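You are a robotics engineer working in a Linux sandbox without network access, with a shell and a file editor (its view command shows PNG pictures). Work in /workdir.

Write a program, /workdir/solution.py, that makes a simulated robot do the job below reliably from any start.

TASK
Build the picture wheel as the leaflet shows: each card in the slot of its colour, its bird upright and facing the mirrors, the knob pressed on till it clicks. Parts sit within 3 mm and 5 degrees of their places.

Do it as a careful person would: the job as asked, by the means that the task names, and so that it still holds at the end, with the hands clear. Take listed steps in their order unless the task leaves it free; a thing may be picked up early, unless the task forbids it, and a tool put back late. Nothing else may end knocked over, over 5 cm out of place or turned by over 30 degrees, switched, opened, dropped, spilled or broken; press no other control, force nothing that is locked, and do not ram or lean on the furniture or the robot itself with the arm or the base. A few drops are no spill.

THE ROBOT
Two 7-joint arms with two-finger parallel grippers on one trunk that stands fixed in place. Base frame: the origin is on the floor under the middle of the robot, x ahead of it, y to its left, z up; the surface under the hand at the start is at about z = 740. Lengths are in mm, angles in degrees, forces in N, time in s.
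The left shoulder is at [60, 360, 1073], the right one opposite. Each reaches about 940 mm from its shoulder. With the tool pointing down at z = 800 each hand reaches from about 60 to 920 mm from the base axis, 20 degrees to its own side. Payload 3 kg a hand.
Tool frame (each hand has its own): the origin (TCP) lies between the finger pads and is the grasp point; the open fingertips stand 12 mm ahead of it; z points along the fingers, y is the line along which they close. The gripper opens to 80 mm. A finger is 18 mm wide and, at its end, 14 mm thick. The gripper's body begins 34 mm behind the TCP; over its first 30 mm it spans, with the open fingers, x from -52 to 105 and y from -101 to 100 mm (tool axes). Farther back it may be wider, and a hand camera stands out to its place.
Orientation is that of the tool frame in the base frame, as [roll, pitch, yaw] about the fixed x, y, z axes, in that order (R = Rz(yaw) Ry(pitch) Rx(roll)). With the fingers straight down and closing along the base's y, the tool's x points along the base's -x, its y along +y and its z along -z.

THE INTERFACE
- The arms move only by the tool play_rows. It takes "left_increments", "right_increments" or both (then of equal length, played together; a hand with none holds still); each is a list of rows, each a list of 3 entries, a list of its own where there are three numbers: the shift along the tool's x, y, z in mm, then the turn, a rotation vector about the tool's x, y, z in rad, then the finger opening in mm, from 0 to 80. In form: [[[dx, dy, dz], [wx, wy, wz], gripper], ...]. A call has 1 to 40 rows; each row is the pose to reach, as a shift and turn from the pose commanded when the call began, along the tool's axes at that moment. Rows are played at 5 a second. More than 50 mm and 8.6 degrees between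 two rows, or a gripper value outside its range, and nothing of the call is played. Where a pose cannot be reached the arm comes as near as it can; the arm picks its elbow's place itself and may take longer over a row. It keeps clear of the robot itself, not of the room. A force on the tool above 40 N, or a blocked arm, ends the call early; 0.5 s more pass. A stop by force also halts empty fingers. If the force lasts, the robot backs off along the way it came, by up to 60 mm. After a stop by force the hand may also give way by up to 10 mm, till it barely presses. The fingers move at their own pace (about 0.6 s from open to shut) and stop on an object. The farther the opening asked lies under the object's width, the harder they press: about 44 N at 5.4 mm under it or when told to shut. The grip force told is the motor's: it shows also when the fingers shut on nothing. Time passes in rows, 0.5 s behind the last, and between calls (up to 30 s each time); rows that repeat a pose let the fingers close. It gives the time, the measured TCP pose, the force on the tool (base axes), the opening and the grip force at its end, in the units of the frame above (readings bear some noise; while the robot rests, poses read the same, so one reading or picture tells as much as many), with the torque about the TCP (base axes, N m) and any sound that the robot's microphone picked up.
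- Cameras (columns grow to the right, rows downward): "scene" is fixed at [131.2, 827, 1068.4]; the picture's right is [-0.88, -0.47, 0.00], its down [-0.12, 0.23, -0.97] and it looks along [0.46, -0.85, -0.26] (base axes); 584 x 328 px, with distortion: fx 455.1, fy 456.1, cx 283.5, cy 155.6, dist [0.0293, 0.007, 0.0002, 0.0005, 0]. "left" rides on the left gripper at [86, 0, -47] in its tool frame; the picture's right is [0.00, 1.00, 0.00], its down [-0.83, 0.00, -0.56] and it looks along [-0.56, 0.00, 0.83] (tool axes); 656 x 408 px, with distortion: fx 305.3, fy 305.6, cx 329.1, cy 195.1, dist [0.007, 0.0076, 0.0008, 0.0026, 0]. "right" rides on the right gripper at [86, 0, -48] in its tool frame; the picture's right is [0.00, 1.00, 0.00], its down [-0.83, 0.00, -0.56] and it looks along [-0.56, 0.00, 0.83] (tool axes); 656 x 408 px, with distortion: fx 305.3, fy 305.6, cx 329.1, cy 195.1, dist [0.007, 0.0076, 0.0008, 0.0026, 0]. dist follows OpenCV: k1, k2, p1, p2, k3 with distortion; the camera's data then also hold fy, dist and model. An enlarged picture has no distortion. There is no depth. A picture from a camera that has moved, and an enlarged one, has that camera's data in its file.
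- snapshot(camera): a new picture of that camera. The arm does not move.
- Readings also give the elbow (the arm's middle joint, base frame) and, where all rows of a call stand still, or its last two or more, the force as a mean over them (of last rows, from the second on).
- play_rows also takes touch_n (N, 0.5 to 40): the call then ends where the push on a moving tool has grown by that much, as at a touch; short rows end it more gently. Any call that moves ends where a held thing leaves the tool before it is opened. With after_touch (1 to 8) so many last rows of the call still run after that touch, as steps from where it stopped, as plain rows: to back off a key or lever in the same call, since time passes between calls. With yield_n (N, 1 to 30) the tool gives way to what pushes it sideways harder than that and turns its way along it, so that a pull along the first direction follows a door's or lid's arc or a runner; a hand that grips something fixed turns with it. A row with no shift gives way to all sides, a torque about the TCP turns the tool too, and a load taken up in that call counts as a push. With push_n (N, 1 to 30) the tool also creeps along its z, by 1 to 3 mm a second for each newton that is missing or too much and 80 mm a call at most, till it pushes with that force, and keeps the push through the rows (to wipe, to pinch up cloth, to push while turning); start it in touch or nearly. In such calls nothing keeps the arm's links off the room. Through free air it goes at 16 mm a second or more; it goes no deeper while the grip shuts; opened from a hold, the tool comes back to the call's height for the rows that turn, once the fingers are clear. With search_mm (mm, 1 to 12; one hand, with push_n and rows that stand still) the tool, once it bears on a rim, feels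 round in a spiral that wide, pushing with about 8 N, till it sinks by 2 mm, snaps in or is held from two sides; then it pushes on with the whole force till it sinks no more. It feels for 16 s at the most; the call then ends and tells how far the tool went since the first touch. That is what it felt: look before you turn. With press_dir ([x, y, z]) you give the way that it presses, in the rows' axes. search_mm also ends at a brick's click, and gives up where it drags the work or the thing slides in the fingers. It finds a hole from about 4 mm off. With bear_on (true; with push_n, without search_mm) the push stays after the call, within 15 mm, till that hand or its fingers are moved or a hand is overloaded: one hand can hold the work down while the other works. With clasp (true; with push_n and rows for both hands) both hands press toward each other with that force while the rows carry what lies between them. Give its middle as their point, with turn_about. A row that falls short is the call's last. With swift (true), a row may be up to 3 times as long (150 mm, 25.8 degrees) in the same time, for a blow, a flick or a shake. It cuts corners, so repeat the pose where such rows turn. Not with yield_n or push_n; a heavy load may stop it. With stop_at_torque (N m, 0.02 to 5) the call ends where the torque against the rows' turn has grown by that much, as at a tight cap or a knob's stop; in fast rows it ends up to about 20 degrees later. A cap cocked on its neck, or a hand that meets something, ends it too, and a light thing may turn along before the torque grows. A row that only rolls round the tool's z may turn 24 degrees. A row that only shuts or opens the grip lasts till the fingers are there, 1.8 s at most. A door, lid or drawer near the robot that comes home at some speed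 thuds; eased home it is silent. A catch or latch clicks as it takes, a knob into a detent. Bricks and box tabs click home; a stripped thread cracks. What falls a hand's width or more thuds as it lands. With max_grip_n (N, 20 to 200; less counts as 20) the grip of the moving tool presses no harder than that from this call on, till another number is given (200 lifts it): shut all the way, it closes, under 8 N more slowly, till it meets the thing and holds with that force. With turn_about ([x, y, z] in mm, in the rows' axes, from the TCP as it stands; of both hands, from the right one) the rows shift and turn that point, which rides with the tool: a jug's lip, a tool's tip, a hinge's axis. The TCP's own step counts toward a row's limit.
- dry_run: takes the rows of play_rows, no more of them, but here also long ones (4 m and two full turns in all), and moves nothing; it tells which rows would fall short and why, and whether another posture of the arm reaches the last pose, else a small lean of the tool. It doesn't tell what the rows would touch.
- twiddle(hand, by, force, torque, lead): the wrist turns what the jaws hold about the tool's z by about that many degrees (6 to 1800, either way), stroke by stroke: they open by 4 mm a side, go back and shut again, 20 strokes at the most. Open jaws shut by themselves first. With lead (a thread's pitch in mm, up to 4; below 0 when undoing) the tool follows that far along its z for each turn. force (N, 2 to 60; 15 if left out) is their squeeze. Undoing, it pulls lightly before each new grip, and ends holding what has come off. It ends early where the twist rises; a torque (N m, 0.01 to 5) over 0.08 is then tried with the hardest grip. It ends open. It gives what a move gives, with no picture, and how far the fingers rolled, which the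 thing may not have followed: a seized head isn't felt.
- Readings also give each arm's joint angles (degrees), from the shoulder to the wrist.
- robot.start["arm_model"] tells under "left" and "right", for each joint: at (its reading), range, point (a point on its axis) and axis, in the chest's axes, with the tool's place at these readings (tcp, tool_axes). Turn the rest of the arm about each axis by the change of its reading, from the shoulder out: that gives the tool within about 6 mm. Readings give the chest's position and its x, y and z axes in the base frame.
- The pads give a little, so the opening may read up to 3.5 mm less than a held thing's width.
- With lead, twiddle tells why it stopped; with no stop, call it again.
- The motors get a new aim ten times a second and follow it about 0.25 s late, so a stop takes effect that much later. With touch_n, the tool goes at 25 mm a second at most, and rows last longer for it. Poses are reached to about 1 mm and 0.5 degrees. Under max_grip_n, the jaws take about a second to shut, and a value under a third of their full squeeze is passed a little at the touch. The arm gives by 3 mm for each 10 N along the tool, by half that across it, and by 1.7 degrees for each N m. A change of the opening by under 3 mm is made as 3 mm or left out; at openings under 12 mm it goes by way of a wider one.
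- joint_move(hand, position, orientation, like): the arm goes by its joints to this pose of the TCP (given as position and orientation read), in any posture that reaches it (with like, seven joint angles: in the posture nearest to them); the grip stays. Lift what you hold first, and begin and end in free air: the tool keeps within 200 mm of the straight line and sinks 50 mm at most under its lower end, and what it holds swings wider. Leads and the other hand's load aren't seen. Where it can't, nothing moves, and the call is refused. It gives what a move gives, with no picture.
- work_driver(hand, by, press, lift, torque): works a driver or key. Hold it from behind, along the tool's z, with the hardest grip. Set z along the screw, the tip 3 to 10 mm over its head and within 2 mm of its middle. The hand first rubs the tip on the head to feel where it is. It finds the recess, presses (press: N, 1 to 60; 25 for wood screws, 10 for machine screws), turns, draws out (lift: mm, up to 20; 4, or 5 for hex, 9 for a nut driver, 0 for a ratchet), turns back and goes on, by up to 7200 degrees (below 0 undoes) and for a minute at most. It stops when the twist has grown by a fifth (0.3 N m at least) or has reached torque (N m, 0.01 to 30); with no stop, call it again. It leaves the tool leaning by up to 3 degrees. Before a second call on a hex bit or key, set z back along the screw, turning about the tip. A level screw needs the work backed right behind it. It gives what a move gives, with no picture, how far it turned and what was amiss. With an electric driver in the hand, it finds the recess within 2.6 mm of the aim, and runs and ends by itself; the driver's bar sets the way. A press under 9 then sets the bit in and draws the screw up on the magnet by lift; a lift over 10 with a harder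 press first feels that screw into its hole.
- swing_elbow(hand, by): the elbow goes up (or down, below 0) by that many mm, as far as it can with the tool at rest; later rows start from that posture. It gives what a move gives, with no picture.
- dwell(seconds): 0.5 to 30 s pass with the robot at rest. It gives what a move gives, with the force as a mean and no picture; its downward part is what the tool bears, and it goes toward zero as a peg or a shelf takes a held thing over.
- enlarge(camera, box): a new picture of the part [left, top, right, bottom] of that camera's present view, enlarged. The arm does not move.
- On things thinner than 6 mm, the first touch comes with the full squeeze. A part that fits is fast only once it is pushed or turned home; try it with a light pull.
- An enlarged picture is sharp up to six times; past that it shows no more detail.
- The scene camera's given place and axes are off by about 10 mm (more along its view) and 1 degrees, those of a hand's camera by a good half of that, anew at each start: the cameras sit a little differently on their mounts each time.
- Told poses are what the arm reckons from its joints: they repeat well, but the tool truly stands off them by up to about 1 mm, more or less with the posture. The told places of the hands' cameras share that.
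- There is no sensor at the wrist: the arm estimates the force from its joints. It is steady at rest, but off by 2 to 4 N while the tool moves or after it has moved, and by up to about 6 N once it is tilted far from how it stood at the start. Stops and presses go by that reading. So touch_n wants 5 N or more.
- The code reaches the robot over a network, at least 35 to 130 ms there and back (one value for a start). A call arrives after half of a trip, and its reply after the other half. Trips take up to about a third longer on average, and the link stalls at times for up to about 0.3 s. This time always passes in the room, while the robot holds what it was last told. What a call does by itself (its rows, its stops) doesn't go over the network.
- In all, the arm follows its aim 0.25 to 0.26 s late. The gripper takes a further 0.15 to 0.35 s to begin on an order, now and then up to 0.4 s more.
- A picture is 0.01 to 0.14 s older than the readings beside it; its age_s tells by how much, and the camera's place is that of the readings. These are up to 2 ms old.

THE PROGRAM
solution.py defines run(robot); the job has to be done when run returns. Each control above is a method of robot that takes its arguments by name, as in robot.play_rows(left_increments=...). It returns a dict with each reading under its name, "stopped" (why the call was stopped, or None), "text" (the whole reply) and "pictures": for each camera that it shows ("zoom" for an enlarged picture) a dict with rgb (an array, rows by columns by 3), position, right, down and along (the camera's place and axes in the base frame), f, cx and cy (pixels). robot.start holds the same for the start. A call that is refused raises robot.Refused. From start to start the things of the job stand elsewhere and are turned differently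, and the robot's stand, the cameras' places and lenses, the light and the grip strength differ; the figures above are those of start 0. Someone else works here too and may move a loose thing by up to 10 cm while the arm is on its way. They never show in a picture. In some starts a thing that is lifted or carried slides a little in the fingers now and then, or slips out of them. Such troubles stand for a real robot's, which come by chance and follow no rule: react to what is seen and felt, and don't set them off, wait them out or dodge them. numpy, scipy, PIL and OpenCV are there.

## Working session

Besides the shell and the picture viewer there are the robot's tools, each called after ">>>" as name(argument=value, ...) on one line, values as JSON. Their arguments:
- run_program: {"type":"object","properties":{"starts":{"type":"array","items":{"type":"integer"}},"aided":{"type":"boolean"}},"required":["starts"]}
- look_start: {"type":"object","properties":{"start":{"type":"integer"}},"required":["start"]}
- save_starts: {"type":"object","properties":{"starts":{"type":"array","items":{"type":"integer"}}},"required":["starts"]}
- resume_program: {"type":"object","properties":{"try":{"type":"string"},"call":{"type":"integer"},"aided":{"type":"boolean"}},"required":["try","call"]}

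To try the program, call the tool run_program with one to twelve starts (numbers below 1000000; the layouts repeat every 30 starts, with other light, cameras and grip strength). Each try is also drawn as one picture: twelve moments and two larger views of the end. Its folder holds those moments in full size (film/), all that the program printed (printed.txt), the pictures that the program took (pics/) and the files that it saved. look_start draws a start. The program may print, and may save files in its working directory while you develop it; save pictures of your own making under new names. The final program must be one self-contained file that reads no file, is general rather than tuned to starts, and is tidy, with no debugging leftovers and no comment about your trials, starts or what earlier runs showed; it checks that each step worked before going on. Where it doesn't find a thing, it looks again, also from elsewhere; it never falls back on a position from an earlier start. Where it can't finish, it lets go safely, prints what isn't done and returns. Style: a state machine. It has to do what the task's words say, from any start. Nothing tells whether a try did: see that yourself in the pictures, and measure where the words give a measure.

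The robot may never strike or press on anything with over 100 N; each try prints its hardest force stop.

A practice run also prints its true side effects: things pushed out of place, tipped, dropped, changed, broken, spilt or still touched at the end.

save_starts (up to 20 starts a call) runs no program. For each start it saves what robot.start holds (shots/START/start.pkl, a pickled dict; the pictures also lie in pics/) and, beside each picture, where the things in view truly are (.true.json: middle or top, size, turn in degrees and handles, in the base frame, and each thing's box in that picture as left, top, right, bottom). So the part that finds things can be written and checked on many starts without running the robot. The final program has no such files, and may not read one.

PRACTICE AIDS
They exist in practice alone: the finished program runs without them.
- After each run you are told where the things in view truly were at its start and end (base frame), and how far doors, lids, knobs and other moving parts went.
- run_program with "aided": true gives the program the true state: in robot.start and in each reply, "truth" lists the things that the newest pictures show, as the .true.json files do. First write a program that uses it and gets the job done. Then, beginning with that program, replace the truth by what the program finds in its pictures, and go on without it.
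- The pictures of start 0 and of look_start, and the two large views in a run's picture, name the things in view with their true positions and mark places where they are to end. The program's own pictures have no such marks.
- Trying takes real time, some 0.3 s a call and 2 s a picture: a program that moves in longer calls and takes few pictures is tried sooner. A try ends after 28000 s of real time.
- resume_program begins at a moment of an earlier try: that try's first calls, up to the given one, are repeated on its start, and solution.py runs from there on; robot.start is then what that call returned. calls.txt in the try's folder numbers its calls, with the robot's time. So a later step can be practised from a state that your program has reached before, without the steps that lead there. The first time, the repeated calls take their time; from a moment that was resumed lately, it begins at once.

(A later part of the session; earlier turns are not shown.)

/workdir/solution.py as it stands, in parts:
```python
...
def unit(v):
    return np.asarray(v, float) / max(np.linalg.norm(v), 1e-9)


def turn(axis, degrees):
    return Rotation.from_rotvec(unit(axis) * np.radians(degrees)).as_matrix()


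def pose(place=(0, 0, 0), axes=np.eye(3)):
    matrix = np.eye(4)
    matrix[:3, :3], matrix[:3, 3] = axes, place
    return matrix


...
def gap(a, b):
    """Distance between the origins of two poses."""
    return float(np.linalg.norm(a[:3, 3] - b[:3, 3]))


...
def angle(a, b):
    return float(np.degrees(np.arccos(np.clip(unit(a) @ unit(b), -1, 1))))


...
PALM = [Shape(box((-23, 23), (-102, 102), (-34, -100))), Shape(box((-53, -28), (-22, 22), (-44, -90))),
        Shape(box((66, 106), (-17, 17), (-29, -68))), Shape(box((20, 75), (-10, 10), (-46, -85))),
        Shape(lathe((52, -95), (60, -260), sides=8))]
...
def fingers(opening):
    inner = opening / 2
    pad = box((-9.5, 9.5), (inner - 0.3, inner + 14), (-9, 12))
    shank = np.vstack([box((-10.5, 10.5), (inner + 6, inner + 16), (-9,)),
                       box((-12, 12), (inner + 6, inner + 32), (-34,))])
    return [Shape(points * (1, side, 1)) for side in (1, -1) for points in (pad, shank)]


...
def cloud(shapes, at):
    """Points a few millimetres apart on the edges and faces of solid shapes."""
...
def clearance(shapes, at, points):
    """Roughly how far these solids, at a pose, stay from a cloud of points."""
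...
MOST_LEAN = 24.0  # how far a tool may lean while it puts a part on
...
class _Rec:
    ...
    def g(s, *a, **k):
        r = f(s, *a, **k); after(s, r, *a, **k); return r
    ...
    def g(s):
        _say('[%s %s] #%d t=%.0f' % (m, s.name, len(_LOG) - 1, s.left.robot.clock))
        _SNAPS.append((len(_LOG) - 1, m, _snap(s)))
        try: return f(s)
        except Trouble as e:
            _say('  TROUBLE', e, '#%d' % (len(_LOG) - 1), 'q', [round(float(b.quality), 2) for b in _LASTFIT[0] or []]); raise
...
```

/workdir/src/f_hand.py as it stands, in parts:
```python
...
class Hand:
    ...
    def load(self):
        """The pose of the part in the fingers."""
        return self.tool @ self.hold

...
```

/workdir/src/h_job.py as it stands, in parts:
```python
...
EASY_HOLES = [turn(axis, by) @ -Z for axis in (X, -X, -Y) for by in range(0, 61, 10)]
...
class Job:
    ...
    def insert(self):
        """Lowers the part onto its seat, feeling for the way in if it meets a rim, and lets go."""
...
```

```bash
cd /workdir && cat src/f_hand.py
```

```text
# ---------------------------------------------------------------- moving a hand

WRIST, APPROACH = 150.0, 35.0


class Trouble(Exception):
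    """A step did not go as it should."""


class Hand:
    """One arm with its gripper and camera. All hands share one list, whose item is the last reading."""

    def __init__(self, robot, name, readings):
        self.robot, self.name, self.readings = robot, name, readings
        self.side = 1 if name == "left" else -1
        self.shoulder = np.add(robot.start["chest position"], robot.start["arm_model"][name]["point"][0])
        picture = robot.start["pictures"][name]
        self.mount = Mount(picture, np.array(self.read("position")))
        self.lens = self.tool[:3, :3].T @ camera_axes(picture)
        self.f, self.middle = picture["f"], np.array([picture["cx"], picture["cy"]])
        self.size = np.array(picture["rgb"].shape[1::-1])
        self.opening = 80.0
        self.part, self.hold, self.hold_width = None, None, 0.0
        self.clicked = self.stuck = False

    def read(self, key):
        return self.readings[0][f"{self.name}_{key}"]

    @property
    def tool(self):
        axes = Rotation.from_euler("xyz", self.read("orientation"), degrees=True).as_matrix()
        return pose(self.read("position") + self.mount.offset, axes)

    @property
    def width(self):
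        return self.read("grip_width")

    @property
    def eye(self):
        """The camera's pose in the tool frame."""
        return pose(self.lens @ self.mount.place, self.lens @ self.mount.axes)

    @property
    def load(self):
        """The pose of the part in the fingers."""
        return self.tool @ self.hold

    def shapes(self):
        """Gripper and load, in the tool frame."""
        held = [shape.moved(self.hold, False) for shape in MODELS[self.part]] if self.part else []
        return fingers(max(self.width, self.opening)) + PALM + held

    def body(self):
        return Body(fingers(self.width) + PALM, self.tool)

    def heading(self, at):
        return bearing_of(at[:3, 3] - self.shoulder)

    def roll(self, at):
        """How far a pose turns the last joint from the middle of its range."""
        return wrap(yaw_of(at) - self.heading(at) + 45 * self.side)

    def swing(self, start, end):
        """The change of yaw between two poses, the way round that the wrist allows."""
        return self.roll(end) - self.roll(start) + self.heading(end) - self.heading(start)

    def strain(self, at):
        """By how many millimetres and degrees a pose lies outside what the arm does with ease."""
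        arm = carry(at, -Z * 207) - self.shoulder
        arm -= 88 * unit(arm - at[:3, 2] * (arm @ at[:3, 2]))
        length = np.linalg.norm(arm)
        dip = 12 + np.degrees(np.arccos(np.clip((length ** 2 + 393 ** 2 - 327 ** 2) / (2 * length * 393), -1, 1)))
        bent_back = 90 - angle(at[:3, 2], turn(np.cross(Z, arm), dip - 90) @ arm)
        return max(0, 240 - length, length - 706) + max(0, abs(self.roll(at)) - WRIST) + max(0, bent_back - 27)

    def note(self, reply):
        """Takes in the readings after a move; tells why that stopped, if it did."""
        self.readings[0] = reply
        self.clicked |= any(sound in str(reply.get("heard")) for sound in ("snap", "click"))
        empty = self.width < 0.5 * self.hold_width or "left the tool" in str(reply["stopped"])
        if self.part and self.opening == 0 and empty:
            part, self.part = self.part, None
            raise Trouble(f"the {part} slipped out of the fingers")
        return reply["stopped"]

    def play(self, rows, **options):
        try:
            return self.note(self.robot.play_rows(**{f"{self.name}_increments": rows}, **options))
        except self.robot.Refused as refusal:
            raise Trouble(f"a move was refused: {refusal}") from refusal

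    def between(self, start, end, shares):
        """Poses on the way from start to end."""
        swing = self.swing(start, end)
        rest = Rotation.from_matrix(start[:3, :3].T @ turn(Z, -swing) @ end[:3, :3]).as_rotvec()
        return [pose(start[:3, 3] + share * (end[:3, 3] - start[:3, 3]),
                     turn(Z, share * swing) @ start[:3, :3] @ Rotation.from_rotvec(share * rest).as_matrix())
                for share in shares]

    def midway(self, start, end):
        """A pose halfway. A wrist that swings and tilts far at once may flip over, so it then does each in turn."""
        halfway = self.between(start, end, [0.5])[0]
        if abs(lean(start) - lean(end)) < 45:
            return halfway
        return pose(halfway[:3, 3], tool_axes(yaw_of(max(start, end, key=lean))))

    def move(self, *targets, step=40.0, rest=0, **options):
        """Goes through the poses in straight lines, step mm a row and gently down; tells why it stopped, if it did."""
        path, last = [], self.tool
        for target in targets:
            swing = self.swing(last, target)
            bend = twist(pose(axes=turn(Z, swing)) @ last, target)
            drop = (last - target)[2, 3] * (target is targets[-1])
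            count = int(np.ceil(max(gap(last, target) / step, drop / 15.0, (abs(swing) + bend) / 8.0, 1e-3)))
            path += self.between(last, target, np.arange(1, count + 1) / count)
            last = target
        path += [last] * rest
        origin = self.tool
        while path:
            rows = []
            while path and len(rows) < 40 and (not rows or abs(self.swing(origin, path[0])) < 150):
                last = path.pop(0)
                change = inverse(origin) @ last
                rotation = Rotation.from_matrix(change[:3, :3]).as_rotvec()
                rows.append([change[:3, 3].tolist(), rotation.tolist(), self.opening])
            stopped = self.play(rows, **options)
            if stopped:
                return stopped
            origin = last
        return None

    def reach(self, *targets, within=5.0):
        """Like move, through free air: the last pose has to be reached."""
        for _ in range(2):
            stopped = self.move(*targets)
            if gap(self.tool, targets[-1]) < within and twist(self.tool, targets[-1]) < 0.6 * within:
                return
            if stopped:
                break
            targets = targets[-1:]
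        self.stuck = not stopped
        raise Trouble(f"the {self.name} hand did not get where it should")

    def elbow_astray(self):
        joints = self.read("joint angles")
        return self.stuck or abs(joints[2]) > (70 if self.part else 30) or abs(joints[4]) > 115 or joints[5] < -25

    def axes_at(self, joints):
        """The tool's axes at these joint angles."""
        model = self.robot.start["arm_model"][self.name]
        turns = [turn(axis, joint - at) for axis, at, joint in zip(model["axis"], model["at"], joints)]
        return np.linalg.multi_dot(turns + [np.transpose(model["tool_axes"])])

    def move_joints(self, at, like):
        """Goes to a pose in the posture nearest to these joint angles; tells whether there was a way."""
        orientation = Rotation.from_matrix(at[:3, :3]).as_euler("xyz", degrees=True)
        try:
            self.note(self.robot.joint_move(hand=self.name, position=(at[:3, 3] - self.mount.offset).tolist(),
                                            orientation=orientation.tolist(), like=list(map(float, like))))
        except self.robot.Refused:
            return False
        return True

    def raise_elbow(self, at):
        """Goes to a pose in the arm's plain posture, from which it creeps away as it works; in stages if need be."""
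        plain = [-self.side * self.heading(at), 20, 0, 120, 0, 50, self.side * self.roll(at) - 45]
        self.stuck = False
        if not self.move_joints(at, plain):
            for like in np.linspace(self.read("joint angles"), plain, 5)[1:-1]:
                self.move_joints(pose(at[:3, 3], self.axes_at(like)), like)
            self.move_joints(at, plain)

    def settle(self, target, within=0.45):
        """Takes out most of what is left between the tool and a pose."""
        for _ in range(4):
            if gap(self.tool, target) < within and twist(self.tool, target) < 0.5:
                return
            far = gap(self.tool, target) > 2 or twist(self.tool, target) > 2
            self.move(self.between(self.tool, target, [1.0 if far else 0.7])[0], step=12)

    def lower(self, target, touch=8.0, step=4.0):
        """Goes slowly to a pose till something is met; tells how far short of the pose that left it."""
        way = unit((target - self.tool)[:3, 3])
        for _ in range(2):
            before = np.array(self.read("wrist_force"))
            stopped = self.move(target, step=step, touch_n=touch)
            left = (target - self.tool)[:3, 3] @ way
            if not stopped or left < 1.5 or np.linalg.norm(self.read("wrist_force") - before) > 0.5 * touch:
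                break
        return left

    def stay(self, rows, **options):
        self.play([[[0.0] * 3, [0.0] * 3, self.opening]] * rows, **options)

    def feel_in(self, force):
        """Feels round for the hole that the load bears on, and pushes it down till it sinks no more."""
        self.stay(2, push_n=force, search_mm=3, press_dir=(self.tool[:3, :3].T @ -Z).tolist())

    def grip(self, opening, force=None):
        self.opening = float(opening)
        self.stay(2, **({"max_grip_n": force} if force else {}))

    def release(self, opening):
        self.part = None
        self.grip(min(opening, 80.0))

    def let_go(self, back=APPROACH):
        self.release(self.width + 13)
        self.move(self.tool @ pose(-Z * back), step=12)

    def vantage(self, point, distance, yaw, pitch):
        """The tool's pose from which the camera looks straight at a point."""
        axes = tool_axes(yaw, pitch)
        return pose(point - axes @ (self.eye[:3, 3] + distance * self.eye[:3, 2]), axes)

    def look(self, point=None, radius=None, hidden=()):
        """A picture that holds a ball of this radius round a point, or else the whole view."""
        half, middle = self.size / 2, self.size / 2
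        if point is not None:
            local = carry(inverse(self.tool @ self.eye), point)
            if local[2] > 20:
                slant = np.linalg.norm(local) / local[2]
                half = half * np.clip(radius * slant * self.f / local[2] / half[1], 1 / 6, 1)
                middle = np.clip(self.middle + self.f * local[:2] / local[2], half, self.size - half)
        return self.crop(middle - half, middle + half, hidden)

    def scan(self, closely, hidden):
        """The whole view and then, if asked, its four quarters."""
        yield self.look(hidden=hidden)
        for corner in itertools.product((0, 0.45), repeat=2) if closely else ():
            yield self.crop(self.size * corner, self.size * np.add(corner, 0.55), hidden)

    def crop(self, low, high, hidden):
        corners = np.round(np.concatenate([low, high])).astype(int).tolist()
        picture = self.robot.enlarge(camera=self.name, box=corners)["pictures"]["zoom"]
        return View(picture, self.read("position"), self.mount, [Body(fingers(self.width), self.tool), *hidden])
```

```bash
cd /workdir && W=190 dev/tr.sh 050_start420 | awk '{print}' | grep -nE '^#?(39[0-9]|40[0-9]|41[0-9])|^ *#(39[0-9]|40[0-9]|41[0-9])' | head -50; cat dev/tr.sh; cat dev/pic.py
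```

```text
223: #411 right [476.7, -3.3, 990.7] F [-6.6, 0.8, -1.0] w 33.8 heard: thud
224: #412 right [476.0, -17.1, 997.6] F [2.2, 2.7, 0.7] w 34.6 stopped in row 3 (left hand): the force on the tool passed its limit at 42 N (the readings are from after the stop) (hand on the ot
#!/bin/bash
# tr.sh RUN [grep pattern]
sed -E 's/the force on the tool changed by as much as was asked.*/TOUCH/; s/np.float64\(([0-9.]+)\)/\1/g; s/ +/ /g; s/tilt //g' /workdir/runs/$1/trace.txt | cut -c1-${W:-200}
"""pic.py RUN calls.. -> tmp/a.png with the zoom pictures of these calls"""
import sys,pickle,glob,os,cv2,numpy as np
def pics(run):
    L=pickle.load(open(f'/workdir/runs/{run}/rec.pkl','rb'))
    fs=sorted(glob.glob(f'/workdir/runs/{run}/pics/*_zoom.png'),key=lambda f:int(os.path.basename(f).split('_')[0]))
    idx=[i for i,e in enumerate(L) if e[0]=='enlarge' and not isinstance(e[2],str)]
    return dict(zip(idx,fs[len(fs)-len(idx):])),L
if __name__=='__main__':
    ims=[]
    for a in sys.argv[1:]:
        if '_' in a: P,_=pics(a); continue
        c=min(P,key=lambda k:abs(k-int(a))); im=cv2.resize(cv2.imread(P[c]),(656,408)); cv2.putText(im,str(c),(5,20),0,.6,(0,255,255),2); ims.append(im)
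    cols=2 if len(ims) in (2,4) else min(3,len(ims)); ims+=[np.zeros_like(ims[0])]*(-len(ims)%cols)
    W=np.vstack([np.hstack(ims[k:k+cols]) for k in range(0,len(ims),cols)]); s=1 if cols<3 else .75
    cv2.imwrite('/workdir/tmp/a.png',cv2.resize(W,None,fx=s,fy=s,interpolation=cv2.INTER_AREA))
```

```bash
cd /workdir && W=230 dev/tr.sh 050_start420 | sed -n 200,240p; grep -n "" runs/050_start420/calls.txt | sed -n 398,416p | cut -c1-200
```

```text
 at seat blue q 0.76 off [ 0.4 -0.3 0.2] lean 0.2 yaw -0.2 ERR [-0.4 -0. -0. ] 0/0 dyaw -0.9
 at seat purple q 0.87 off [ 0.3 -0.4 0.2] lean 0.0 yaw 0.1 ERR [-0.3 -0.2 -0.1] 0/0 dyaw 0.4
 at seat pink q 0.77 off [0.4 0.2 0.1] lean 0.3 yaw 0.3 ERR [-0.6 -0.2 -0.2] 0/0 dyaw -0.4
[locate knob] #375 t=606
 measure knob False [ 552.1 -163.1 754.1] q 0.00
 measure knob True [ 388.4 -161.1 752.4] ERR [-0.6 -0.1 1.4] 0/78 q 0.97
 hole [-8.8 4.6 0.4] alpha 92 score 0.03 78
 hole [ 1.2 -9.9 -0.1] alpha 90 score 0.10 78
 hole [-2.1 -2.5 9.5] alpha 161 score 0.07 78
 hole [ 2. -8.9 -4.1] alpha 66 score 0.10 78
 hole [-0.4 -9.6 2.6] alpha 105 score 0.06 78
 hole [-8. 5.8 -1.8] alpha 79 score 0.48 78
[grasp knob] #393 t=644
 elbow right [5.2, -19.8, 45.5, 156.8, 22.8, 39.5, 80.9] -> [11.4, -18.0, 38.9, 157.1, 18.5, 38.6, 84.7]
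 grasp at right [ 386.6 -160.9 757.8] yaw -180 lean 15 cost 44
 lower left -0.1 F [0.5, -1.2, -0.9]
 took right 22.0 [0.3, 0.2, -0.7] [12.7, 22.7, 8.9, 146.8, -108.1, 9.3, -52.2]
[inspect_knob knob] #403 t=665
[hand_over knob] #403 t=665
 meeting: giver yaw -258 lean 69, taker yaw 2 lean 69 alpha 92 -> 145
 load moved 0.8 hold [-0.5 -0. 6.6] lean 91.6 REL [-0. 1.3 2. ] q [0.07]
 lower left 0.3 F [3.6, -0.6, 0.9]
 took left 24.3 [3.2, -0.7, 6.7] [30.0, 11.2, -8.0, 128.4, 79.5, 72.9, -26.8]
 #411 right [476.7, -3.3, 990.7] F [-6.6, 0.8, -1.0] w 33.8 heard: thud
 #412 right [476.0, -17.1, 997.6] F [2.2, 2.7, 0.7] w 34.6 stopped in row 3 (left hand): the force on the tool passed its limit at 42 N (the readings are from after the stop) (hand on the other arm); the commanded pose is now the 
[inspect_knob knob] #413 t=692
[hand_over knob] #413 t=692
 meeting: giver yaw -100 lean 96, taker yaw 13 lean 96 alpha 145 -> 4
 TROUBLE the knob slipped out of the fingers #415 q [0.81]
[recover knob] #415 t=705
[check knob] #418 t=714
 at seat knob q 0.13 off [1.3 0.4 0.3] lean 0.4 yaw -0.0 ERR [ 23.3 91.7 110. ] 0/59 
 TROUBLE the knob is not in its place on the wheel #422 q [0.12]
[recover knob] #422 t=723
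[locate knob] #422 t=723
 elbow right [2.7, 13.9, 45.3, 115.1, -12.4, 55.2, 54.5] -> [52.3, 10.3, -6.9, 115.0, 1.5, 54.9, 44.7]
 measure knob True [509.2 -34.7 751.8] ERR [0.2 0.3 0.8] 0/59 q 0.98
 measure knob True [509.2 -34.7 751.8] ERR [0.2 0.3 0.8] 0/59 q 0.98
 hole [1.5 7.2 6.7] alpha 132 score 0.05 59
 hole [-0.9 -9.9 -0.5] alpha 87 score 0.02 59
[grasp knob] #432 t=738
398:398 658.5 s play_rows
399:399 658.7 s enlarge
400:400 659.6 s play_rows
401:401 662.0 s play_rows
402:402 663.6 s play_rows
403:403 665.1 s play_rows
404:404 670.9 s play_rows
405:405 671.1 s enlarge
406:406 677.4 s play_rows
407:407 677.5 s enlarge
408:408 679.0 s play_rows
409:409 681.4 s play_rows
410:410 687.2 s play_rows
411:411 689.3 s play_rows
412:412 690.7 s play_rows
413:413 692.0 s play_rows
414:414 697.6 s play_rows
415:415 705.1 s play_rows
416:416 706.5 s play_rows
```

```bash
cd /workdir && cat src/c_parts.py | sed -n 1,124p; cat src/b_models.py | sed -n 1,82p
```

```text
# Each part's z is its axis. Bearing and knob have their origin in the middle, the others at the foot.
# A card's x points out of its picture, the knob's hole opens toward -z, and the red slot lies at +x.
TIP_HEIGHT, SLOT_RADIUS, DISC, SLOT_DEPTH, CARD_HEIGHT = 119.0, 70.0, 6.0, 9.0, 52.0
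SEAT = {"bearing": 35.0, "platter": 40.0, "drum": 46.0, "knob": 121.0}
UNDERSIDE = {"bearing": 5.0, "knob": 11.0}
BOARD = 8.0

TIP = Shape(lathe((3, 109), (3, 118), (2, TIP_HEIGHT), sides=24), "any")
SPINDLE = [Shape(lathe((4, 30), (4, 109), sides=24), "any"), TIP]
SLOTS = [pose(axes=turn(Z, -45 * k)) @ pose((SLOT_RADIUS, 0, DISC), turn(Z, 180)) for k in range(8)]
SLOT_BLOCK = box((-6.8, 6.8), (-23.5, 23.5), (0, SLOT_DEPTH))
HOLDER = Shape(box((-5.5, 5.5), (-23.5, 23.5), (0, SLOT_DEPTH)))
MODELS = {
    "foot": [Shape(lathe((59.8, 0), (60, 1), (60, 8), (55, 11.8)), "wood"), Shape(lathe((17, 12), (17, 30)))] + SPINDLE,
    "bearing": [Shape(lathe((13.4, -5), (14, -4.4), (14, 4.4), (13.4, 5)), "brass"),
                Shape(ring(5.4, 5, 32), "any", Z), Shape(ring(5.4, -5, 32), "any", -Z)],
    "platter": [Shape(octagon((15, DISC), (15, 28))), Shape(lathe((85, 0), (85, 5), (84, DISC)), "dark")]
               + [Shape(carry(slot, SLOT_BLOCK), "vivid") for slot in SLOTS],
    "drum": [Shape(octagon((33.3, 3.2), (33.3, 46.7))), Shape(octagon((34, 46.7), (34, 50)), "dark"),
             Shape(lathe((12.9, 50), (12.9, 61.3), (12.2, 62)), "brass"),
             Shape(octagon((33.9, 0.05), (33.9, 3.2)), "any"),
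             Shape(octagon((16.4, 0)), "dark", -Z)],
    "knob": [Shape(sphere(11.98), "ball")],
}
for _colour in COLOURS:
    MODELS[_colour] = [Shape(box((-1.5, 1.5), (-19.9, 19.9), (0.05, CARD_HEIGHT - 0.05)), _colour, None, False),
                       Shape(box((1.6,), (-17.15, 17.15), (12.9, 49.05)), "not " + _colour, X, False),
                       Shape(box((-1.5, 1.6), (-19.9, 19.9), (CARD_HEIGHT,)), _colour, Z, True),
                       *(Shape(box((-1.5, 1.6), (y,), (0, CARD_HEIGHT)), _colour, np.sign(y) * Y, True)
                         for y in (-20, 20))]
MIDDLE = {"foot": 59.0, "bearing": 0.0, "platter": 10.0, "drum": 45.0, "knob": 0.0, **dict.fromkeys(COLOURS, 28.0)}
EXTENT = {"foot": 75.0, "bearing": 24.0, "platter": 92.0, "drum": 52.0, "knob": 21.0, **dict.fromkeys(COLOURS, 38.0)}

PALM = [Shape(box((-23, 23), (-102, 102), (-34, -100))), Shape(box((-53, -28), (-22, 22), (-44, -90))),
        Shape(box((66, 106), (-17, 17), (-29, -68))), Shape(box((20, 75), (-10, 10), (-46, -85))),
        Shape(lathe((52, -95), (60, -260), sides=8))]


@functools.lru_cache(maxsize=64)
def fingers(opening):
    inner = opening / 2
    pad = box((-9.5, 9.5), (inner - 0.3, inner + 14), (-9, 12))
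    shank = np.vstack([box((-10.5, 10.5), (inner + 6, inner + 16), (-9,)),
                       box((-12, 12), (inner + 6, inner + 32), (-34,))])
    return [Shape(points * (1, side, 1)) for side in (1, -1) for points in (pad, shank)]


# For each part: the height of the grasp point in its frame, and the force of the grip.
GRIPS = {"bearing": (8.5, 30), "platter": (25, 50), "drum": (46, 40), "knob": (7.0, 60),
         **dict.fromkeys(COLOURS, (47, 30))}
# The eight ways in which a card may lie in one place; the first four have the same outline.
CARD_WAYS = [pose(Z * CARD_HEIGHT / 2, turn(Z, face) @ turn(X, spin)) @ pose(-Z * CARD_HEIGHT / 2)
             for spin in (0, 180, 90, 270) for face in (0, 180)]


def grips(name):
    """Ways to take a part other than the knob, as poses of the tool in its frame."""
    height = GRIPS[name][0]
    if name in COLOURS:
        for flip in CARD_WAYS[:4]:
            yield flip @ pose(Z * height, tool_axes(-90))
            yield from (flip @ pose(Z * height, tool_axes(yaw, pitch)) for yaw in (90, -90) for pitch in (22, -22))
            yield from (flip @ pose(Z * 22, turn(X, 90)) @ pose(Z * 15, tool_axes(yaw)) for yaw in (90, -90))
            for (z, spin), pitch in itertools.product(((18, 0), (18, 180), (26, 90)), (0, 14, -22, -42)):
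                tips = pose((2, 0, z), turn(X, spin) @ tool_axes(0, 90 + pitch))
                yield flip @ tips @ pose((-7 * np.sign(pitch), 0, -11.8))
        return
    for end in [pose()] + [pose(Z * 50, turn(X, 180))] * (name == "drum"):
        for yaw, pitch in itertools.product(range(0, 360, 5 if name == "bearing" else 45), (0, 12, -12, 24, -24)):
            yield end @ pose(Z * (height + abs(pitch) / 8 * (name != "drum")), tool_axes(yaw, pitch))
            if name == "drum" and abs(pitch) < 20:
                yield end @ pose(Z * 13, tool_axes(yaw, 90 + pitch)) @ pose(-Z * 8)


def span(name, hold):
    """The width of a part between the fingers, and the opening with which they go round it."""
    width = float(np.ptp(carry(hold, MODELS[name][0].points)[:, 1]))
    return width, min(80.0, width + 14)


def by_edges(name, hold):
    return name in COLOURS and abs(hold[1, 0]) < 0.7


def lean(hold):
    """How far a tool is from pointing down the axis of what it holds."""
    return angle(hold[:3, 2], -Z)


def middle_of(name, at):
    return carry(at, Z * MIDDLE[name])


def lowest(shapes, at):
    return min(carry(at, shape.points)[:, 2].min() for shape in shapes)


def cloud(shapes, at):
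    """Points a few millimetres apart on the edges and faces of solid shapes."""
    parts = []
    for shape in shapes:
        if shape.planes is not None:
            if shape.cloud is None:
                corners = shape.points[ConvexHull(shape.points).simplices]
                steps = int(np.clip(np.ptp(shape.points, axis=0).max() / 4, 2, 60))
                mixes = np.array([(i, j, steps - i - j) for i in range(steps + 1) for j in range(steps + 1 - i)])
                points = np.vstack([shape.points, (mixes / steps @ corners).reshape(-1, 3)])
                cell = max(3.0, np.ptp(shape.points, axis=0).max() / 35)
                shape.cloud = points[np.unique(np.round(points / cell), axis=0, return_index=True)[1]]
            parts.append(shape.cloud)
    return carry(at, np.vstack(parts))


def clearance(shapes, at, points):
    """Roughly how far these solids, at a pose, stay from a cloud of points."""
    local = carry(inverse(at), points)
    least = 50.0
    for shape in shapes:
        near = local[np.all((local > shape.points.min(axis=0) - 50) & (local < shape.points.max(axis=0) + 50), axis=1)]
        if len(near) and shape.planes is not None:
            least = min(least, (near @ shape.planes[:, :3].T + shape.planes[:, 3]).max(axis=1).min())
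    return least


# ---------------------------------------------------------------- what the parts look like

# For each colour of card, in the order of the slots: its hue, the spread of that, and the bounds of its strength.
HUES = {"red": (1, 11, 0.52, 2), "orange": (23, 10, 0.55, 2), "yellow": (47, 11, 0.55, 2), "green": (115, 28, 0.3, 2),
        "teal": (179, 22, 0.3, 2), "blue": (224, 20, 0.3, 2), "purple": (279, 22, 0.3, 2),
        "pink": (336, 22, 0.17, 0.76)}
COLOURS = tuple(HUES)


def logs(rgb):
    return np.log(np.asarray(rgb, np.float32) + 8)


def hue_and_strength(rgb):
    rgb = np.asarray(rgb, np.float32)
    red, green, blue = rgb[..., 0], rgb[..., 1], rgb[..., 2]
    hue = cv2.cvtColor(rgb.reshape(-1, 1, 3), cv2.COLOR_RGB2HSV)[:, 0, 0].reshape(red.shape)
    high, low = np.maximum(np.maximum(red, green), blue), np.minimum(np.minimum(red, green), blue)
    return hue, (high - low) / (high + 12)


def cue(name, rgb):
    """A measure that is about 1 higher on the named kind of surface than round it."""
    if name in HUES:
        hue, strength = hue_and_strength(rgb)
        middle, spread, weak, strong = HUES[name]
        in_bounds = np.clip(np.minimum(strength - weak, strong - strength) / 0.18, 0, 1)
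        return in_bounds * np.clip(1.6 - np.abs(wrap(hue - middle)) / spread, 0, 1)
    if name.startswith("not "):
        return -cue(name[4:], rgb)
    if name == "vivid":
        return hue_and_strength(rgb)[1] * 4.0
    log = logs(rgb)
    red, green, blue = log[..., 0], log[..., 1], log[..., 2]
    if name == "dark":
        return -(red + green + blue) * 0.8
    if name == "brass":
        return (green - blue) * 2.5
    return (red - green) * (3.5 if name == "wood" else 2.0)


class Shape:
    """A convex solid, or a one-sided flat patch, and the cue that marks its outline.

    With glancing, the outline counts only if the view does, or does not, glance along the +x side.
    """

    def __init__(self, points, mark=None, facing=None, glancing=None):
        self.points, self.mark, self.facing, self.glancing = np.asarray(points, float), mark, facing, glancing
        self.cloud = None
        self.planes = None if facing is not None else np.unique(ConvexHull(self.points).equations.round(5), axis=0)
        self.centre = self.points.mean(axis=0)
        self.radius = np.linalg.norm(self.points - self.centre, axis=1).max()

    def moved(self, to, marked=True):
        facing = None if self.facing is None else to[:3, :3] @ self.facing
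        return Shape(carry(to, self.points), self.mark if marked else None, facing)


def ring(radius, z, sides=48):
    steps = (np.arange(sides) + 0.5) * 2 * np.pi / sides
    return np.column_stack([radius * np.cos(steps), radius * np.sin(steps), np.full(sides, z)])


def lathe(*profile, sides=48):
    return np.vstack([ring(radius, z, sides) for radius, z in profile])


def octagon(*profile):
    return lathe(*[(half / np.cos(np.pi / 8), z) for half, z in profile], sides=8)


def box(xs, ys, zs):
    return np.array([(x, y, z) for x in xs for y in ys for z in zs], float)


def sphere(radius, count=300):
    z = 1 - (2 * np.arange(count) + 1) / count
    around = np.arange(count) * np.pi * (3 - np.sqrt(5))
    return radius * np.column_stack([np.sqrt(1 - z * z) * np.cos(around), np.sqrt(1 - z * z) * np.sin(around), z])
```

```bash
cd /workdir && cat > tmp/ho420.py <<'E'
import pickle,numpy as np,sys
sys.path.insert(0,'/workdir')
L=pickle.load(open('runs/050_start420/rec.pkl','rb'))
for i in range(403,416):
    e=L[i]; r=e[2]
    if isinstance(r,dict) and 'left_position' in r:
        print(i,e[0],[k for k in e[1] if k!='x'][:3], 'L',r['left_position'],r['left_orientation'],r['left_grip_width'],r['left_wrist_force'],'R',r['right_position'],r['right_orientation'],r['right_grip_width'],r['right_wrist_force'],r.get('heard'), str(r.get('stopped'))[:400])
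E
python tmp/ho420.py; python dev/pic.py 050_start420 405 407
```

```text
403 play_rows ['right_increments'] L [528.8, 302.1, 980.8] [-179.9, 39.9, 90.0] 42.9 [3.6, -0.7, -0.2] R [385.1, -161.9, 782.7] [179.6, -14.7, 0.0] 22.0 [2.7, -1.7, -2.8] None None
404 play_rows ['right_increments'] L [528.8, 302.1, 980.8] [180.0, 39.9, 90.0] 42.9 [2.4, -3.2, -1.2] R [480.3, -5.0, 992.1] [163.0, 68.1, -88.8] 22.0 [1.5, 2.1, 0.9] None None
406 play_rows ['left_increments'] L [501.4, 69.2, 1018.0] [-112.9, -19.8, 169.6] 37.6 [2.5, -2.2, -1.6] R [480.4, -5.1, 992.7] [162.9, 68.0, -89.3] 22.0 [1.1, 4.4, 0.1] None None
408 play_rows ['left_increments'] L [488.6, 30.4, 1000.4] [-112.4, -19.4, 169.2] 37.6 [2.4, 0.4, -1.4] R [480.4, -5.0, 992.7] [162.9, 68.0, -89.3] 22.0 [0.7, 4.1, 0.4] None None
409 play_rows ['left_increments', 'touch_n'] L [482.0, 8.0, 992.1] [-112.4, -19.4, 169.2] 37.6 [3.6, -0.6, 0.9] R [480.3, -5.1, 992.8] [162.9, 68.0, -89.3] 22.0 [0.6, 4.0, 0.5] None None
410 play_rows ['left_increments', 'max_grip_n'] L [482.2, 7.4, 994.0] [-112.5, -18.9, 169.1] 24.3 [3.2, -0.7, 6.7] R [479.6, -4.6, 991.8] [161.7, 67.7, -90.2] 21.7 [-1.0, 2.6, -4.6] None None
411 play_rows ['right_increments'] L [485.0, 10.2, 992.4] [-112.5, -19.6, 169.8] 23.6 [10.2, -0.6, 1.3] R [476.7, -3.3, 990.7] [161.2, 67.5, -90.1] 33.8 [-6.6, 0.8, -1.0] thud None
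412 play_rows ['right_increments'] L [483.4, -3.7, 999.3] [-112.3, -20.0, 169.8] 33.4 [2.1, -2.4, 1.0] R [476.0, -17.1, 997.6] [162.5, 67.4, -87.9] 34.6 [2.2, 2.7, 0.7] None stopped in row 3 (left hand): the force on the tool passed its limit at 42 N (the readings are from after the stop) (hand on the other arm); the commanded pose is now the measured one
413 play_rows ['right_increments'] L [484.2, -2.6, 999.2] [-112.1, -19.6, 169.8] 23.6 [4.7, -2.4, -0.7] R [507.9, -99.2, 1032.3] [161.8, 67.6, -88.6] 34.6 [-0.1, 2.1, 1.8] None None
414 play_rows ['right_increments'] L [484.2, -2.6, 999.3] [-112.1, -19.6, 169.8] 23.6 [3.2, -0.5, -1.9] R [449.8, -479.8, 1038.6] [180.0, -0.1, -180.0] 34.6 [1.5, -0.8, -0.2] None None
415 play_rows ['left_increments'] L [482.5, 6.6, 988.8] [-39.8, 82.8, -144.8] 0.0 [1.9, -2.4, 0.9] R [449.7, -479.8, 1038.7] [179.9, -0.1, -180.0] 34.6 [0.5, -0.5, -1.0] None None
```

```bash
cd /workdir && python dev/build.py final && cp solution.py tmp/final_051.py && cat > tmp/ho420.py <<'E'
import pickle,numpy as np,sys,glob
sys.path.insert(0,'/workdir')
from solution import *
def T(r,h): return pose(r[h+'_position'],Rotation.from_euler('xyz',r[h+'_orientation'],degrees=True).as_matrix())
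import os,re
for d in sorted(glob.glob('runs/0[345]*_start*')):
    if not os.path.exists(d+'/rec.pkl'): continue
    try: L=pickle.load(open(d+'/rec.pkl','rb'))
    except Exception as e: continue
    for i,e in enumerate(L[:-3]):
        r=e[2]
        if isinstance(r,dict) and 'left_position' in r and e[0]=='play_rows' and 'max_grip_n' in e[1]:
            A,B=T(r,'left'),T(r,'right')
            if gap(A,B)<70:
                taker='left' if 'left_increments' in e[1] else 'right'; giver='right' if taker=='left' else 'left'
                G,K=T(r,giver),T(r,taker); wg,wk=r[giver+'_grip_width'],r[taker+'_grip_width']
                pts=cloud(fingers(wk)+PALM,K)
                c0=clearance(fingers(wg),G,pts); c1=clearance(fingers(wg+13),G,pts)
                c2=min(clearance(fingers(wg+13),G@pose(-Z*b),pts) for b in (5,10,15,20,30))
                r1,r2=L[i+1][2],L[i+2][2]
                if not isinstance(r1,dict) or not isinstance(r2,dict) or 'left_position' not in r1 or 'left_position' not in r2: continue
                mv=[np.linalg.norm(np.subtract(x[taker+'_position'],r[taker+'_position'])) for x in (r1,r2)]
                print(d[5:],i,'wg %.0f wk %.0f ang %.0f clear %.1f %.1f %.1f moved %.1f %.1f'%(wg,wk,angle(G[:3,2],K[:3,2]),c0,c1,c2,*mv),r1.get('heard'),'STOP' if r2.get('stopped') else '')
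E
python tmp/ho420.py > tmp/ho.txt; wc -l tmp/ho.txt; sort -k11 -n tmp/ho.txt | head -45
```

```text
1968 lines
62 tmp/ho.txt
034_start123 389 wg 23 wk 22 ang 120 clear -0.9 -0.9 -0.9 moved 0.2 0.1 None 
032_start63 350 wg 22 wk 22 ang 120 clear -0.1 -0.1 -0.1 moved 0.1 0.1 None 
041_start183 382 wg 23 wk 22 ang 120 clear 0.1 0.1 0.1 moved 0.2 0.2 None 
034_start128 395 wg 23 wk 22 ang 120 clear 0.4 0.4 0.4 moved 0.1 0.1 None 
041_start206 381 wg 22 wk 22 ang 140 clear 0.4 0.4 1.9 moved 0.2 0.2 None 
034_start120 417 wg 22 wk 23 ang 149 clear 1.0 2.4 4.5 moved 0.3 0.3 None 
041_start180 383 wg 22 wk 22 ang 139 clear -1.3 2.4 2.4 moved 0.1 0.0 None 
032_start86 361 wg 22 wk 22 ang 150 clear 0.8 2.6 4.5 moved 0.4 0.3 None 
034_start146 370 wg 22 wk 22 ang 148 clear 0.7 2.6 4.2 moved 0.1 0.2 None 
041_start180 394 wg 22 wk 23 ang 136 clear -0.5 2.8 3.3 moved 0.1 0.2 None 
050_start420 410 wg 22 wk 24 ang 124 clear -1.2 3.0 3.0 moved 4.3 12.4 thud STOP
033_start90 399 wg 22 wk 22 ang 149 clear 0.9 3.2 4.6 moved 0.0 0.1 None 
033_start90 385 wg 22 wk 24 ang 123 clear -0.9 3.4 3.5 moved 4.5 12.1 None STOP
034_start120 407 wg 22 wk 22 ang 124 clear -0.0 3.9 3.9 moved 1.4 1.4 None 
049_start417 557 wg 22 wk 23 ang 160 clear 0.5 4.0 5.4 moved 0.0 0.1 None 
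032_start87 392 wg 23 wk 23 ang 160 clear 0.6 4.3 5.7 moved 0.1 0.0 None 
034_start147 414 wg 22 wk 22 ang 160 clear 0.3 4.3 5.8 moved 0.2 0.1 None 
045_start425 406 wg 22 wk 23 ang 180 clear 0.0 5.8 5.8 moved 0.2 0.1 None 
033_start95 430 wg 23 wk 23 ang 150 clear -0.2 6.3 6.3 moved 0.2 0.2 None 
041_start197 395 wg 22 wk 22 ang 120 clear 0.1 6.6 6.6 moved 0.3 0.4 None 
030_start22 145 wg 68 wk 68 ang 78 clear 6.8 6.8 7.6 moved 0.3 0.4 None 
034_start143 446 wg 22 wk 22 ang 120 clear 0.6 7.0 7.0 moved 0.0 0.2 None 
033_start95 441 wg 23 wk 23 ang 180 clear 0.8 7.3 7.3 moved 0.1 0.1 None 
034_start124 426 wg 22 wk 23 ang 160 clear 0.8 7.3 7.3 moved 0.1 0.5 None 
032_start64 374 wg 22 wk 22 ang 170 clear 0.9 7.4 7.4 moved 0.2 0.2 None 
032_start68 436 wg 22 wk 22 ang 120 clear 1.0 7.4 7.4 moved 0.3 0.6 None 
041_start188 393 wg 22 wk 22 ang 180 clear 0.9 7.4 7.4 moved 0.2 0.1 None 
045_start425 394 wg 23 wk 22 ang 150 clear 1.1 7.5 7.6 moved 0.1 0.1 None 
030_start28 396 wg 22 wk 22 ang 180 clear 1.1 7.6 7.6 moved 0.1 0.1 None 
030_start28 383 wg 22 wk 22 ang 150 clear 1.2 7.7 7.7 moved 0.3 0.2 None 
030_start23 170 wg 68 wk 68 ang 101 clear 9.0 9.0 9.7 moved 0.2 0.2 None 
049_start414 163 wg 68 wk 68 ang 125 clear 14.2 14.2 14.2 moved 0.3 0.3 None 
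033_start91 280 wg 39 wk 2 ang 89 clear 8.6 15.1 15.1 moved 0.0 0.1 None 
050_start415 371 wg 39 wk 2 ang 90 clear 8.6 15.1 15.1 moved 0.0 0.2 None 
030_start29 221 wg 39 wk 2 ang 90 clear 8.8 15.2 15.3 moved 0.2 0.1 None 
045_start408 382 wg 39 wk 2 ang 93 clear 8.8 15.3 15.3 moved 0.1 0.5 None 
050_start412 325 wg 39 wk 2 ang 90 clear 8.8 15.3 15.3 moved 0.1 0.1 None 
033_start101 226 wg 39 wk 2 ang 90 clear 8.9 15.4 15.4 moved 0.1 0.2 None 
035_start156 224 wg 39 wk 2 ang 89 clear 8.9 15.4 15.4 moved 0.1 0.1 None 
050_start421 291 wg 39 wk 2 ang 90 clear 9.1 15.6 15.6 moved 0.1 0.1 None 
049_start410 229 wg 39 wk 2 ang 103 clear 9.2 15.7 15.7 moved 0.0 0.2 None 
035_start166 181 wg 39 wk 2 ang 90 clear 9.4 15.9 15.9 moved 0.2 0.3 None 
033_start91 343 wg 39 wk 2 ang 89 clear 9.5 16.0 16.0 moved 0.1 0.2 None 
047_start403 45 wg 39 wk 2 ang 89 clear 9.5 16.0 16.0 moved 0.1 0.4 None 
049_start417 485 wg 3 wk 3 ang 172 clear 16.0 16.0 21.0 moved 0.3 0.3 None 
```

```bash
cd /workdir && cat > tmp/ho2.py <<'E'
import sys
sys.path.insert(0,'/workdir')
from solution import *
tips,palm=cloud(fingers(22),pose()),cloud(PALM,pose())
for name,fn in (('open',lambda g:min(min(clearance(fingers(38),g@pose(-Z*b),tips)+5,clearance(fingers(38)+PALM,g@pose(-Z*b),palm),clearance(PALM,g@pose(-Z*b),tips)) for b in (0,12,25))-5),
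  ('shut',lambda g:clearance(fingers(24),g,tips)),('shut2',lambda g:min(clearance(fingers(24),g,tips),clearance(fingers(22),pose(),cloud(fingers(24),g))))):
  print(name,'rows about_y, cols about_x')
  for ay in range(0,61,10):
    print(ay,' '.join('%5.1f'%fn(pose((0,0,7),turn(Y,ay)@turn(X,180+ax)@turn(Z,90))@pose(-Z*7)) for ax in range(0,61,10)))
E
python tmp/ho2.py; grep -h "meeting" runs/033_start90/trace.txt runs/034_start120/trace.txt | cut -c1-120
```

```text
open rows about_y, cols about_x
0   9.2   9.2   9.2   9.2  -3.2 -16.6 -19.7
10   7.3   6.6   6.6   6.8  -4.9 -16.8 -20.7
20   5.7   4.7   4.6   5.7  -5.0 -16.0 -21.1
30   4.1   2.6   3.7   4.3  -4.1 -13.6 -21.4
40  -2.7  -4.4  -5.5  -5.4  -4.0 -12.6 -13.3
50 -15.9 -16.4 -16.4 -16.4 -10.5  -5.4  -5.4
60 -27.4 -27.0 -24.1 -16.7 -10.7  -5.1  -2.8
shut rows about_y, cols about_x
0   2.2   2.2   2.2   2.2   2.2   2.2   2.2
10   1.2   1.5   1.5   1.5   1.5   1.5   1.0
20   1.2   0.7   1.1   1.1   1.1   0.4   0.2
30   1.2   0.7   0.4   0.7  -0.1  -0.3  -0.3
40   1.2   0.5   0.5  -0.4  -0.5  -0.5  -1.6
50   1.2   0.5  -0.2  -0.2  -1.1  -2.4  -3.4
60   1.2   0.4  -0.2  -1.4  -2.8  -3.3  -4.3
shut2 rows about_y, cols about_x
0   2.2   2.2   2.2   2.2   2.2   2.2   2.2
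10   1.2   1.5   1.3   1.5   1.4   1.3   1.0
20   1.2   0.5   1.0   0.9   1.1   0.4  -0.0
30   1.2   0.5   0.1   0.7  -0.1  -0.6  -0.6
40   1.2   0.5   0.1  -0.4  -0.7  -1.2  -2.0
50   1.2   0.5  -0.2  -0.6  -1.5  -2.4  -3.8
60   1.2   0.4  -0.3  -1.4  -2.8  -3.4  -4.3
  meeting: giver yaw -258 lean 69, taker yaw 2 lean 69 alpha 92 -> 145
  meeting: giver yaw -100 lean 96, taker yaw 13 lean 96 alpha 145 -> 4
  meeting: giver yaw -258 lean 69, taker yaw 2 lean 69 alpha 91 -> 145
  meeting: giver yaw -100 lean 96, taker yaw 13 lean 96 alpha 145 -> 4
```

```bash
cd /workdir && cat > tmp/ho3.py <<'E'
import sys
sys.path.insert(0,'/workdir')
from solution import *
tips,palm=cloud(fingers(22),pose()),cloud(PALM,pose())
ok={}
for ay in range(-60,61,10):
  for ax in range(-60,61,10):
    for spin in (90,-90):
      A=turn(Y,ay)@turn(X,180+ax)@turn(Z,spin); g=pose((0,0,7),A)@pose(-Z*7)
      o=min(min(clearance(fingers(38),g@pose(-Z*b),tips)+5,clearance(fingers(38)+PALM,g@pose(-Z*b),palm),clearance(PALM,g@pose(-Z*b),tips)) for b in (0,12,25))
      if o>=6: ok[ay,ax,spin]=(A,clearance(fingers(24),g,tips))
for ay in range(-60,61,10): print('%4d'%ay,' '.join(('%5.1f'%max(ok.get((ay,ax,s),(0,-9))[1] for s in (90,-90))).replace('-9.0','   .') for ax in range(-60,61,10)))
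rng=np.random.default_rng(0)
H=[unit(rng.normal(size=3)) for _ in range(600)]
for lim in (-9,0.0,0.3,0.6,0.9):
    N=[]
    for h in H:  # h: the way that the hole faces, tool frame
        n=0
        while angle(h,Z)>=MOST_LEAN and n<6:
            def cost(k):
                off=angle(ok[k][0][:,2],h); return (off/2 if off<MOST_LEAN-4 else 35-off/10)+np.hypot(k[0],k[1])/15
            k=min((k for k in ok if ok[k][1]>lim),key=cost); h=ok[k][0].T@h; n+=1
        N.append(n)
    print(lim,np.bincount(N))
E
python tmp/ho3.py
```

```text
 -60     .     .     .     .     .     .   1.2     .     .     .     .     .     .
 -50     .     .     .  -0.2  -0.2     .   1.2     .  -0.2  -0.2     .     .     .
 -40  -1.6  -0.5  -0.5  -0.4   0.5   0.5   1.2   0.5   0.5  -0.4  -0.5  -0.5  -1.6
 -30  -0.3  -0.3  -0.1   0.7   0.4   0.7   1.2   0.7   0.4   0.7  -0.1  -0.3  -0.3
 -20   0.2   0.4   1.1   1.1   1.1   0.7   1.2   0.7   1.1   1.1   1.1   0.4   0.2
 -10   1.0   1.5   1.5   1.5   1.5   1.5   1.2   1.5   1.5   1.5   1.5   1.5   1.0
   0   2.2   2.2   2.2   2.2   2.2   2.2   2.2   2.2   2.2   2.2   2.2   2.2   2.2
  10   1.0   1.5   1.5   1.5   1.5   1.5   1.2   1.5   1.5   1.5   1.5   1.5   1.0
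  20   0.2   0.4   1.1   1.1   1.1   0.7   1.2   0.7   1.1   1.1   1.1   0.4   0.2
  30  -0.3  -0.3  -0.1   0.7   0.4   0.7   1.2   0.7   0.4   0.7  -0.1  -0.3  -0.3
  40     .     .     .     .     .     .     .     .     .     .     .     .     .
  50     .     .     .     .     .     .     .     .     .     .     .     .     .
  60     .     .     .     .     .     .     .     .     .     .     .     .     .
-9 [ 23 229 348]
0.0 [ 23 203 365   2   0   0   7]
0.3 [ 23 197 366   7   0   0   7]
0.6 [ 23 192 365   6   1   3  10]
0.9 [ 23 180 350  13   3   6  25]
```

```bash
cd /workdir && cat >> tmp/ho3.py <<'E'
print('look-ahead')
H=[unit(rng.normal(size=3)) for _ in range(1500)]
EH=np.array(EASY_HOLES)
for lim in (0.0,0.3,0.6,0.9):
  for w in (3,5):
    N=[];F=[]
    ks=[k for k in ok if ok[k][1]>lim]
    for h in H:
        n=0
        while angle(h,Z)>=MOST_LEAN and n<6:
            def cost(k):
                g=ok[k][0].T@h; off=np.degrees(np.arccos(min(1,g[2]))); e=np.degrees(np.arccos(min(1,(EH@g).max())))
                return (off/2 if off<MOST_LEAN-4 else 20+e/w)+np.hypot(k[0],k[1])/15
            k=min(ks,key=cost); h=ok[k][0].T@h; n+=1
        N.append(n);F.append(angle(h,Z))
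    print(lim,w,np.bincount(N),np.percentile(F,[50,90,99]).round(0))
E
python tmp/ho3.py | tail -9
```

```text
look-ahead
0.0 3 [ 66 435 977  21   1] [ 4. 15. 21.]
0.0 5 [ 66 435 955  41   3] [ 4. 15. 21.]
0.3 3 [ 66 417 947  49  16   1   4] [ 4. 16. 22.]
0.3 5 [ 66 417 926  68  21   2] [ 4. 16. 21.]
0.6 3 [ 66 403 923  61  38   8   1] [ 5. 16. 21.]
0.6 5 [ 66 403 899  76  47   5   4] [ 5. 16. 22.]
0.9 3 [ 66 373 916  60  50  24  11] [ 5. 17. 22.]
0.9 5 [ 66 373 895  79  57  14  16] [ 5. 17. 24.]
```

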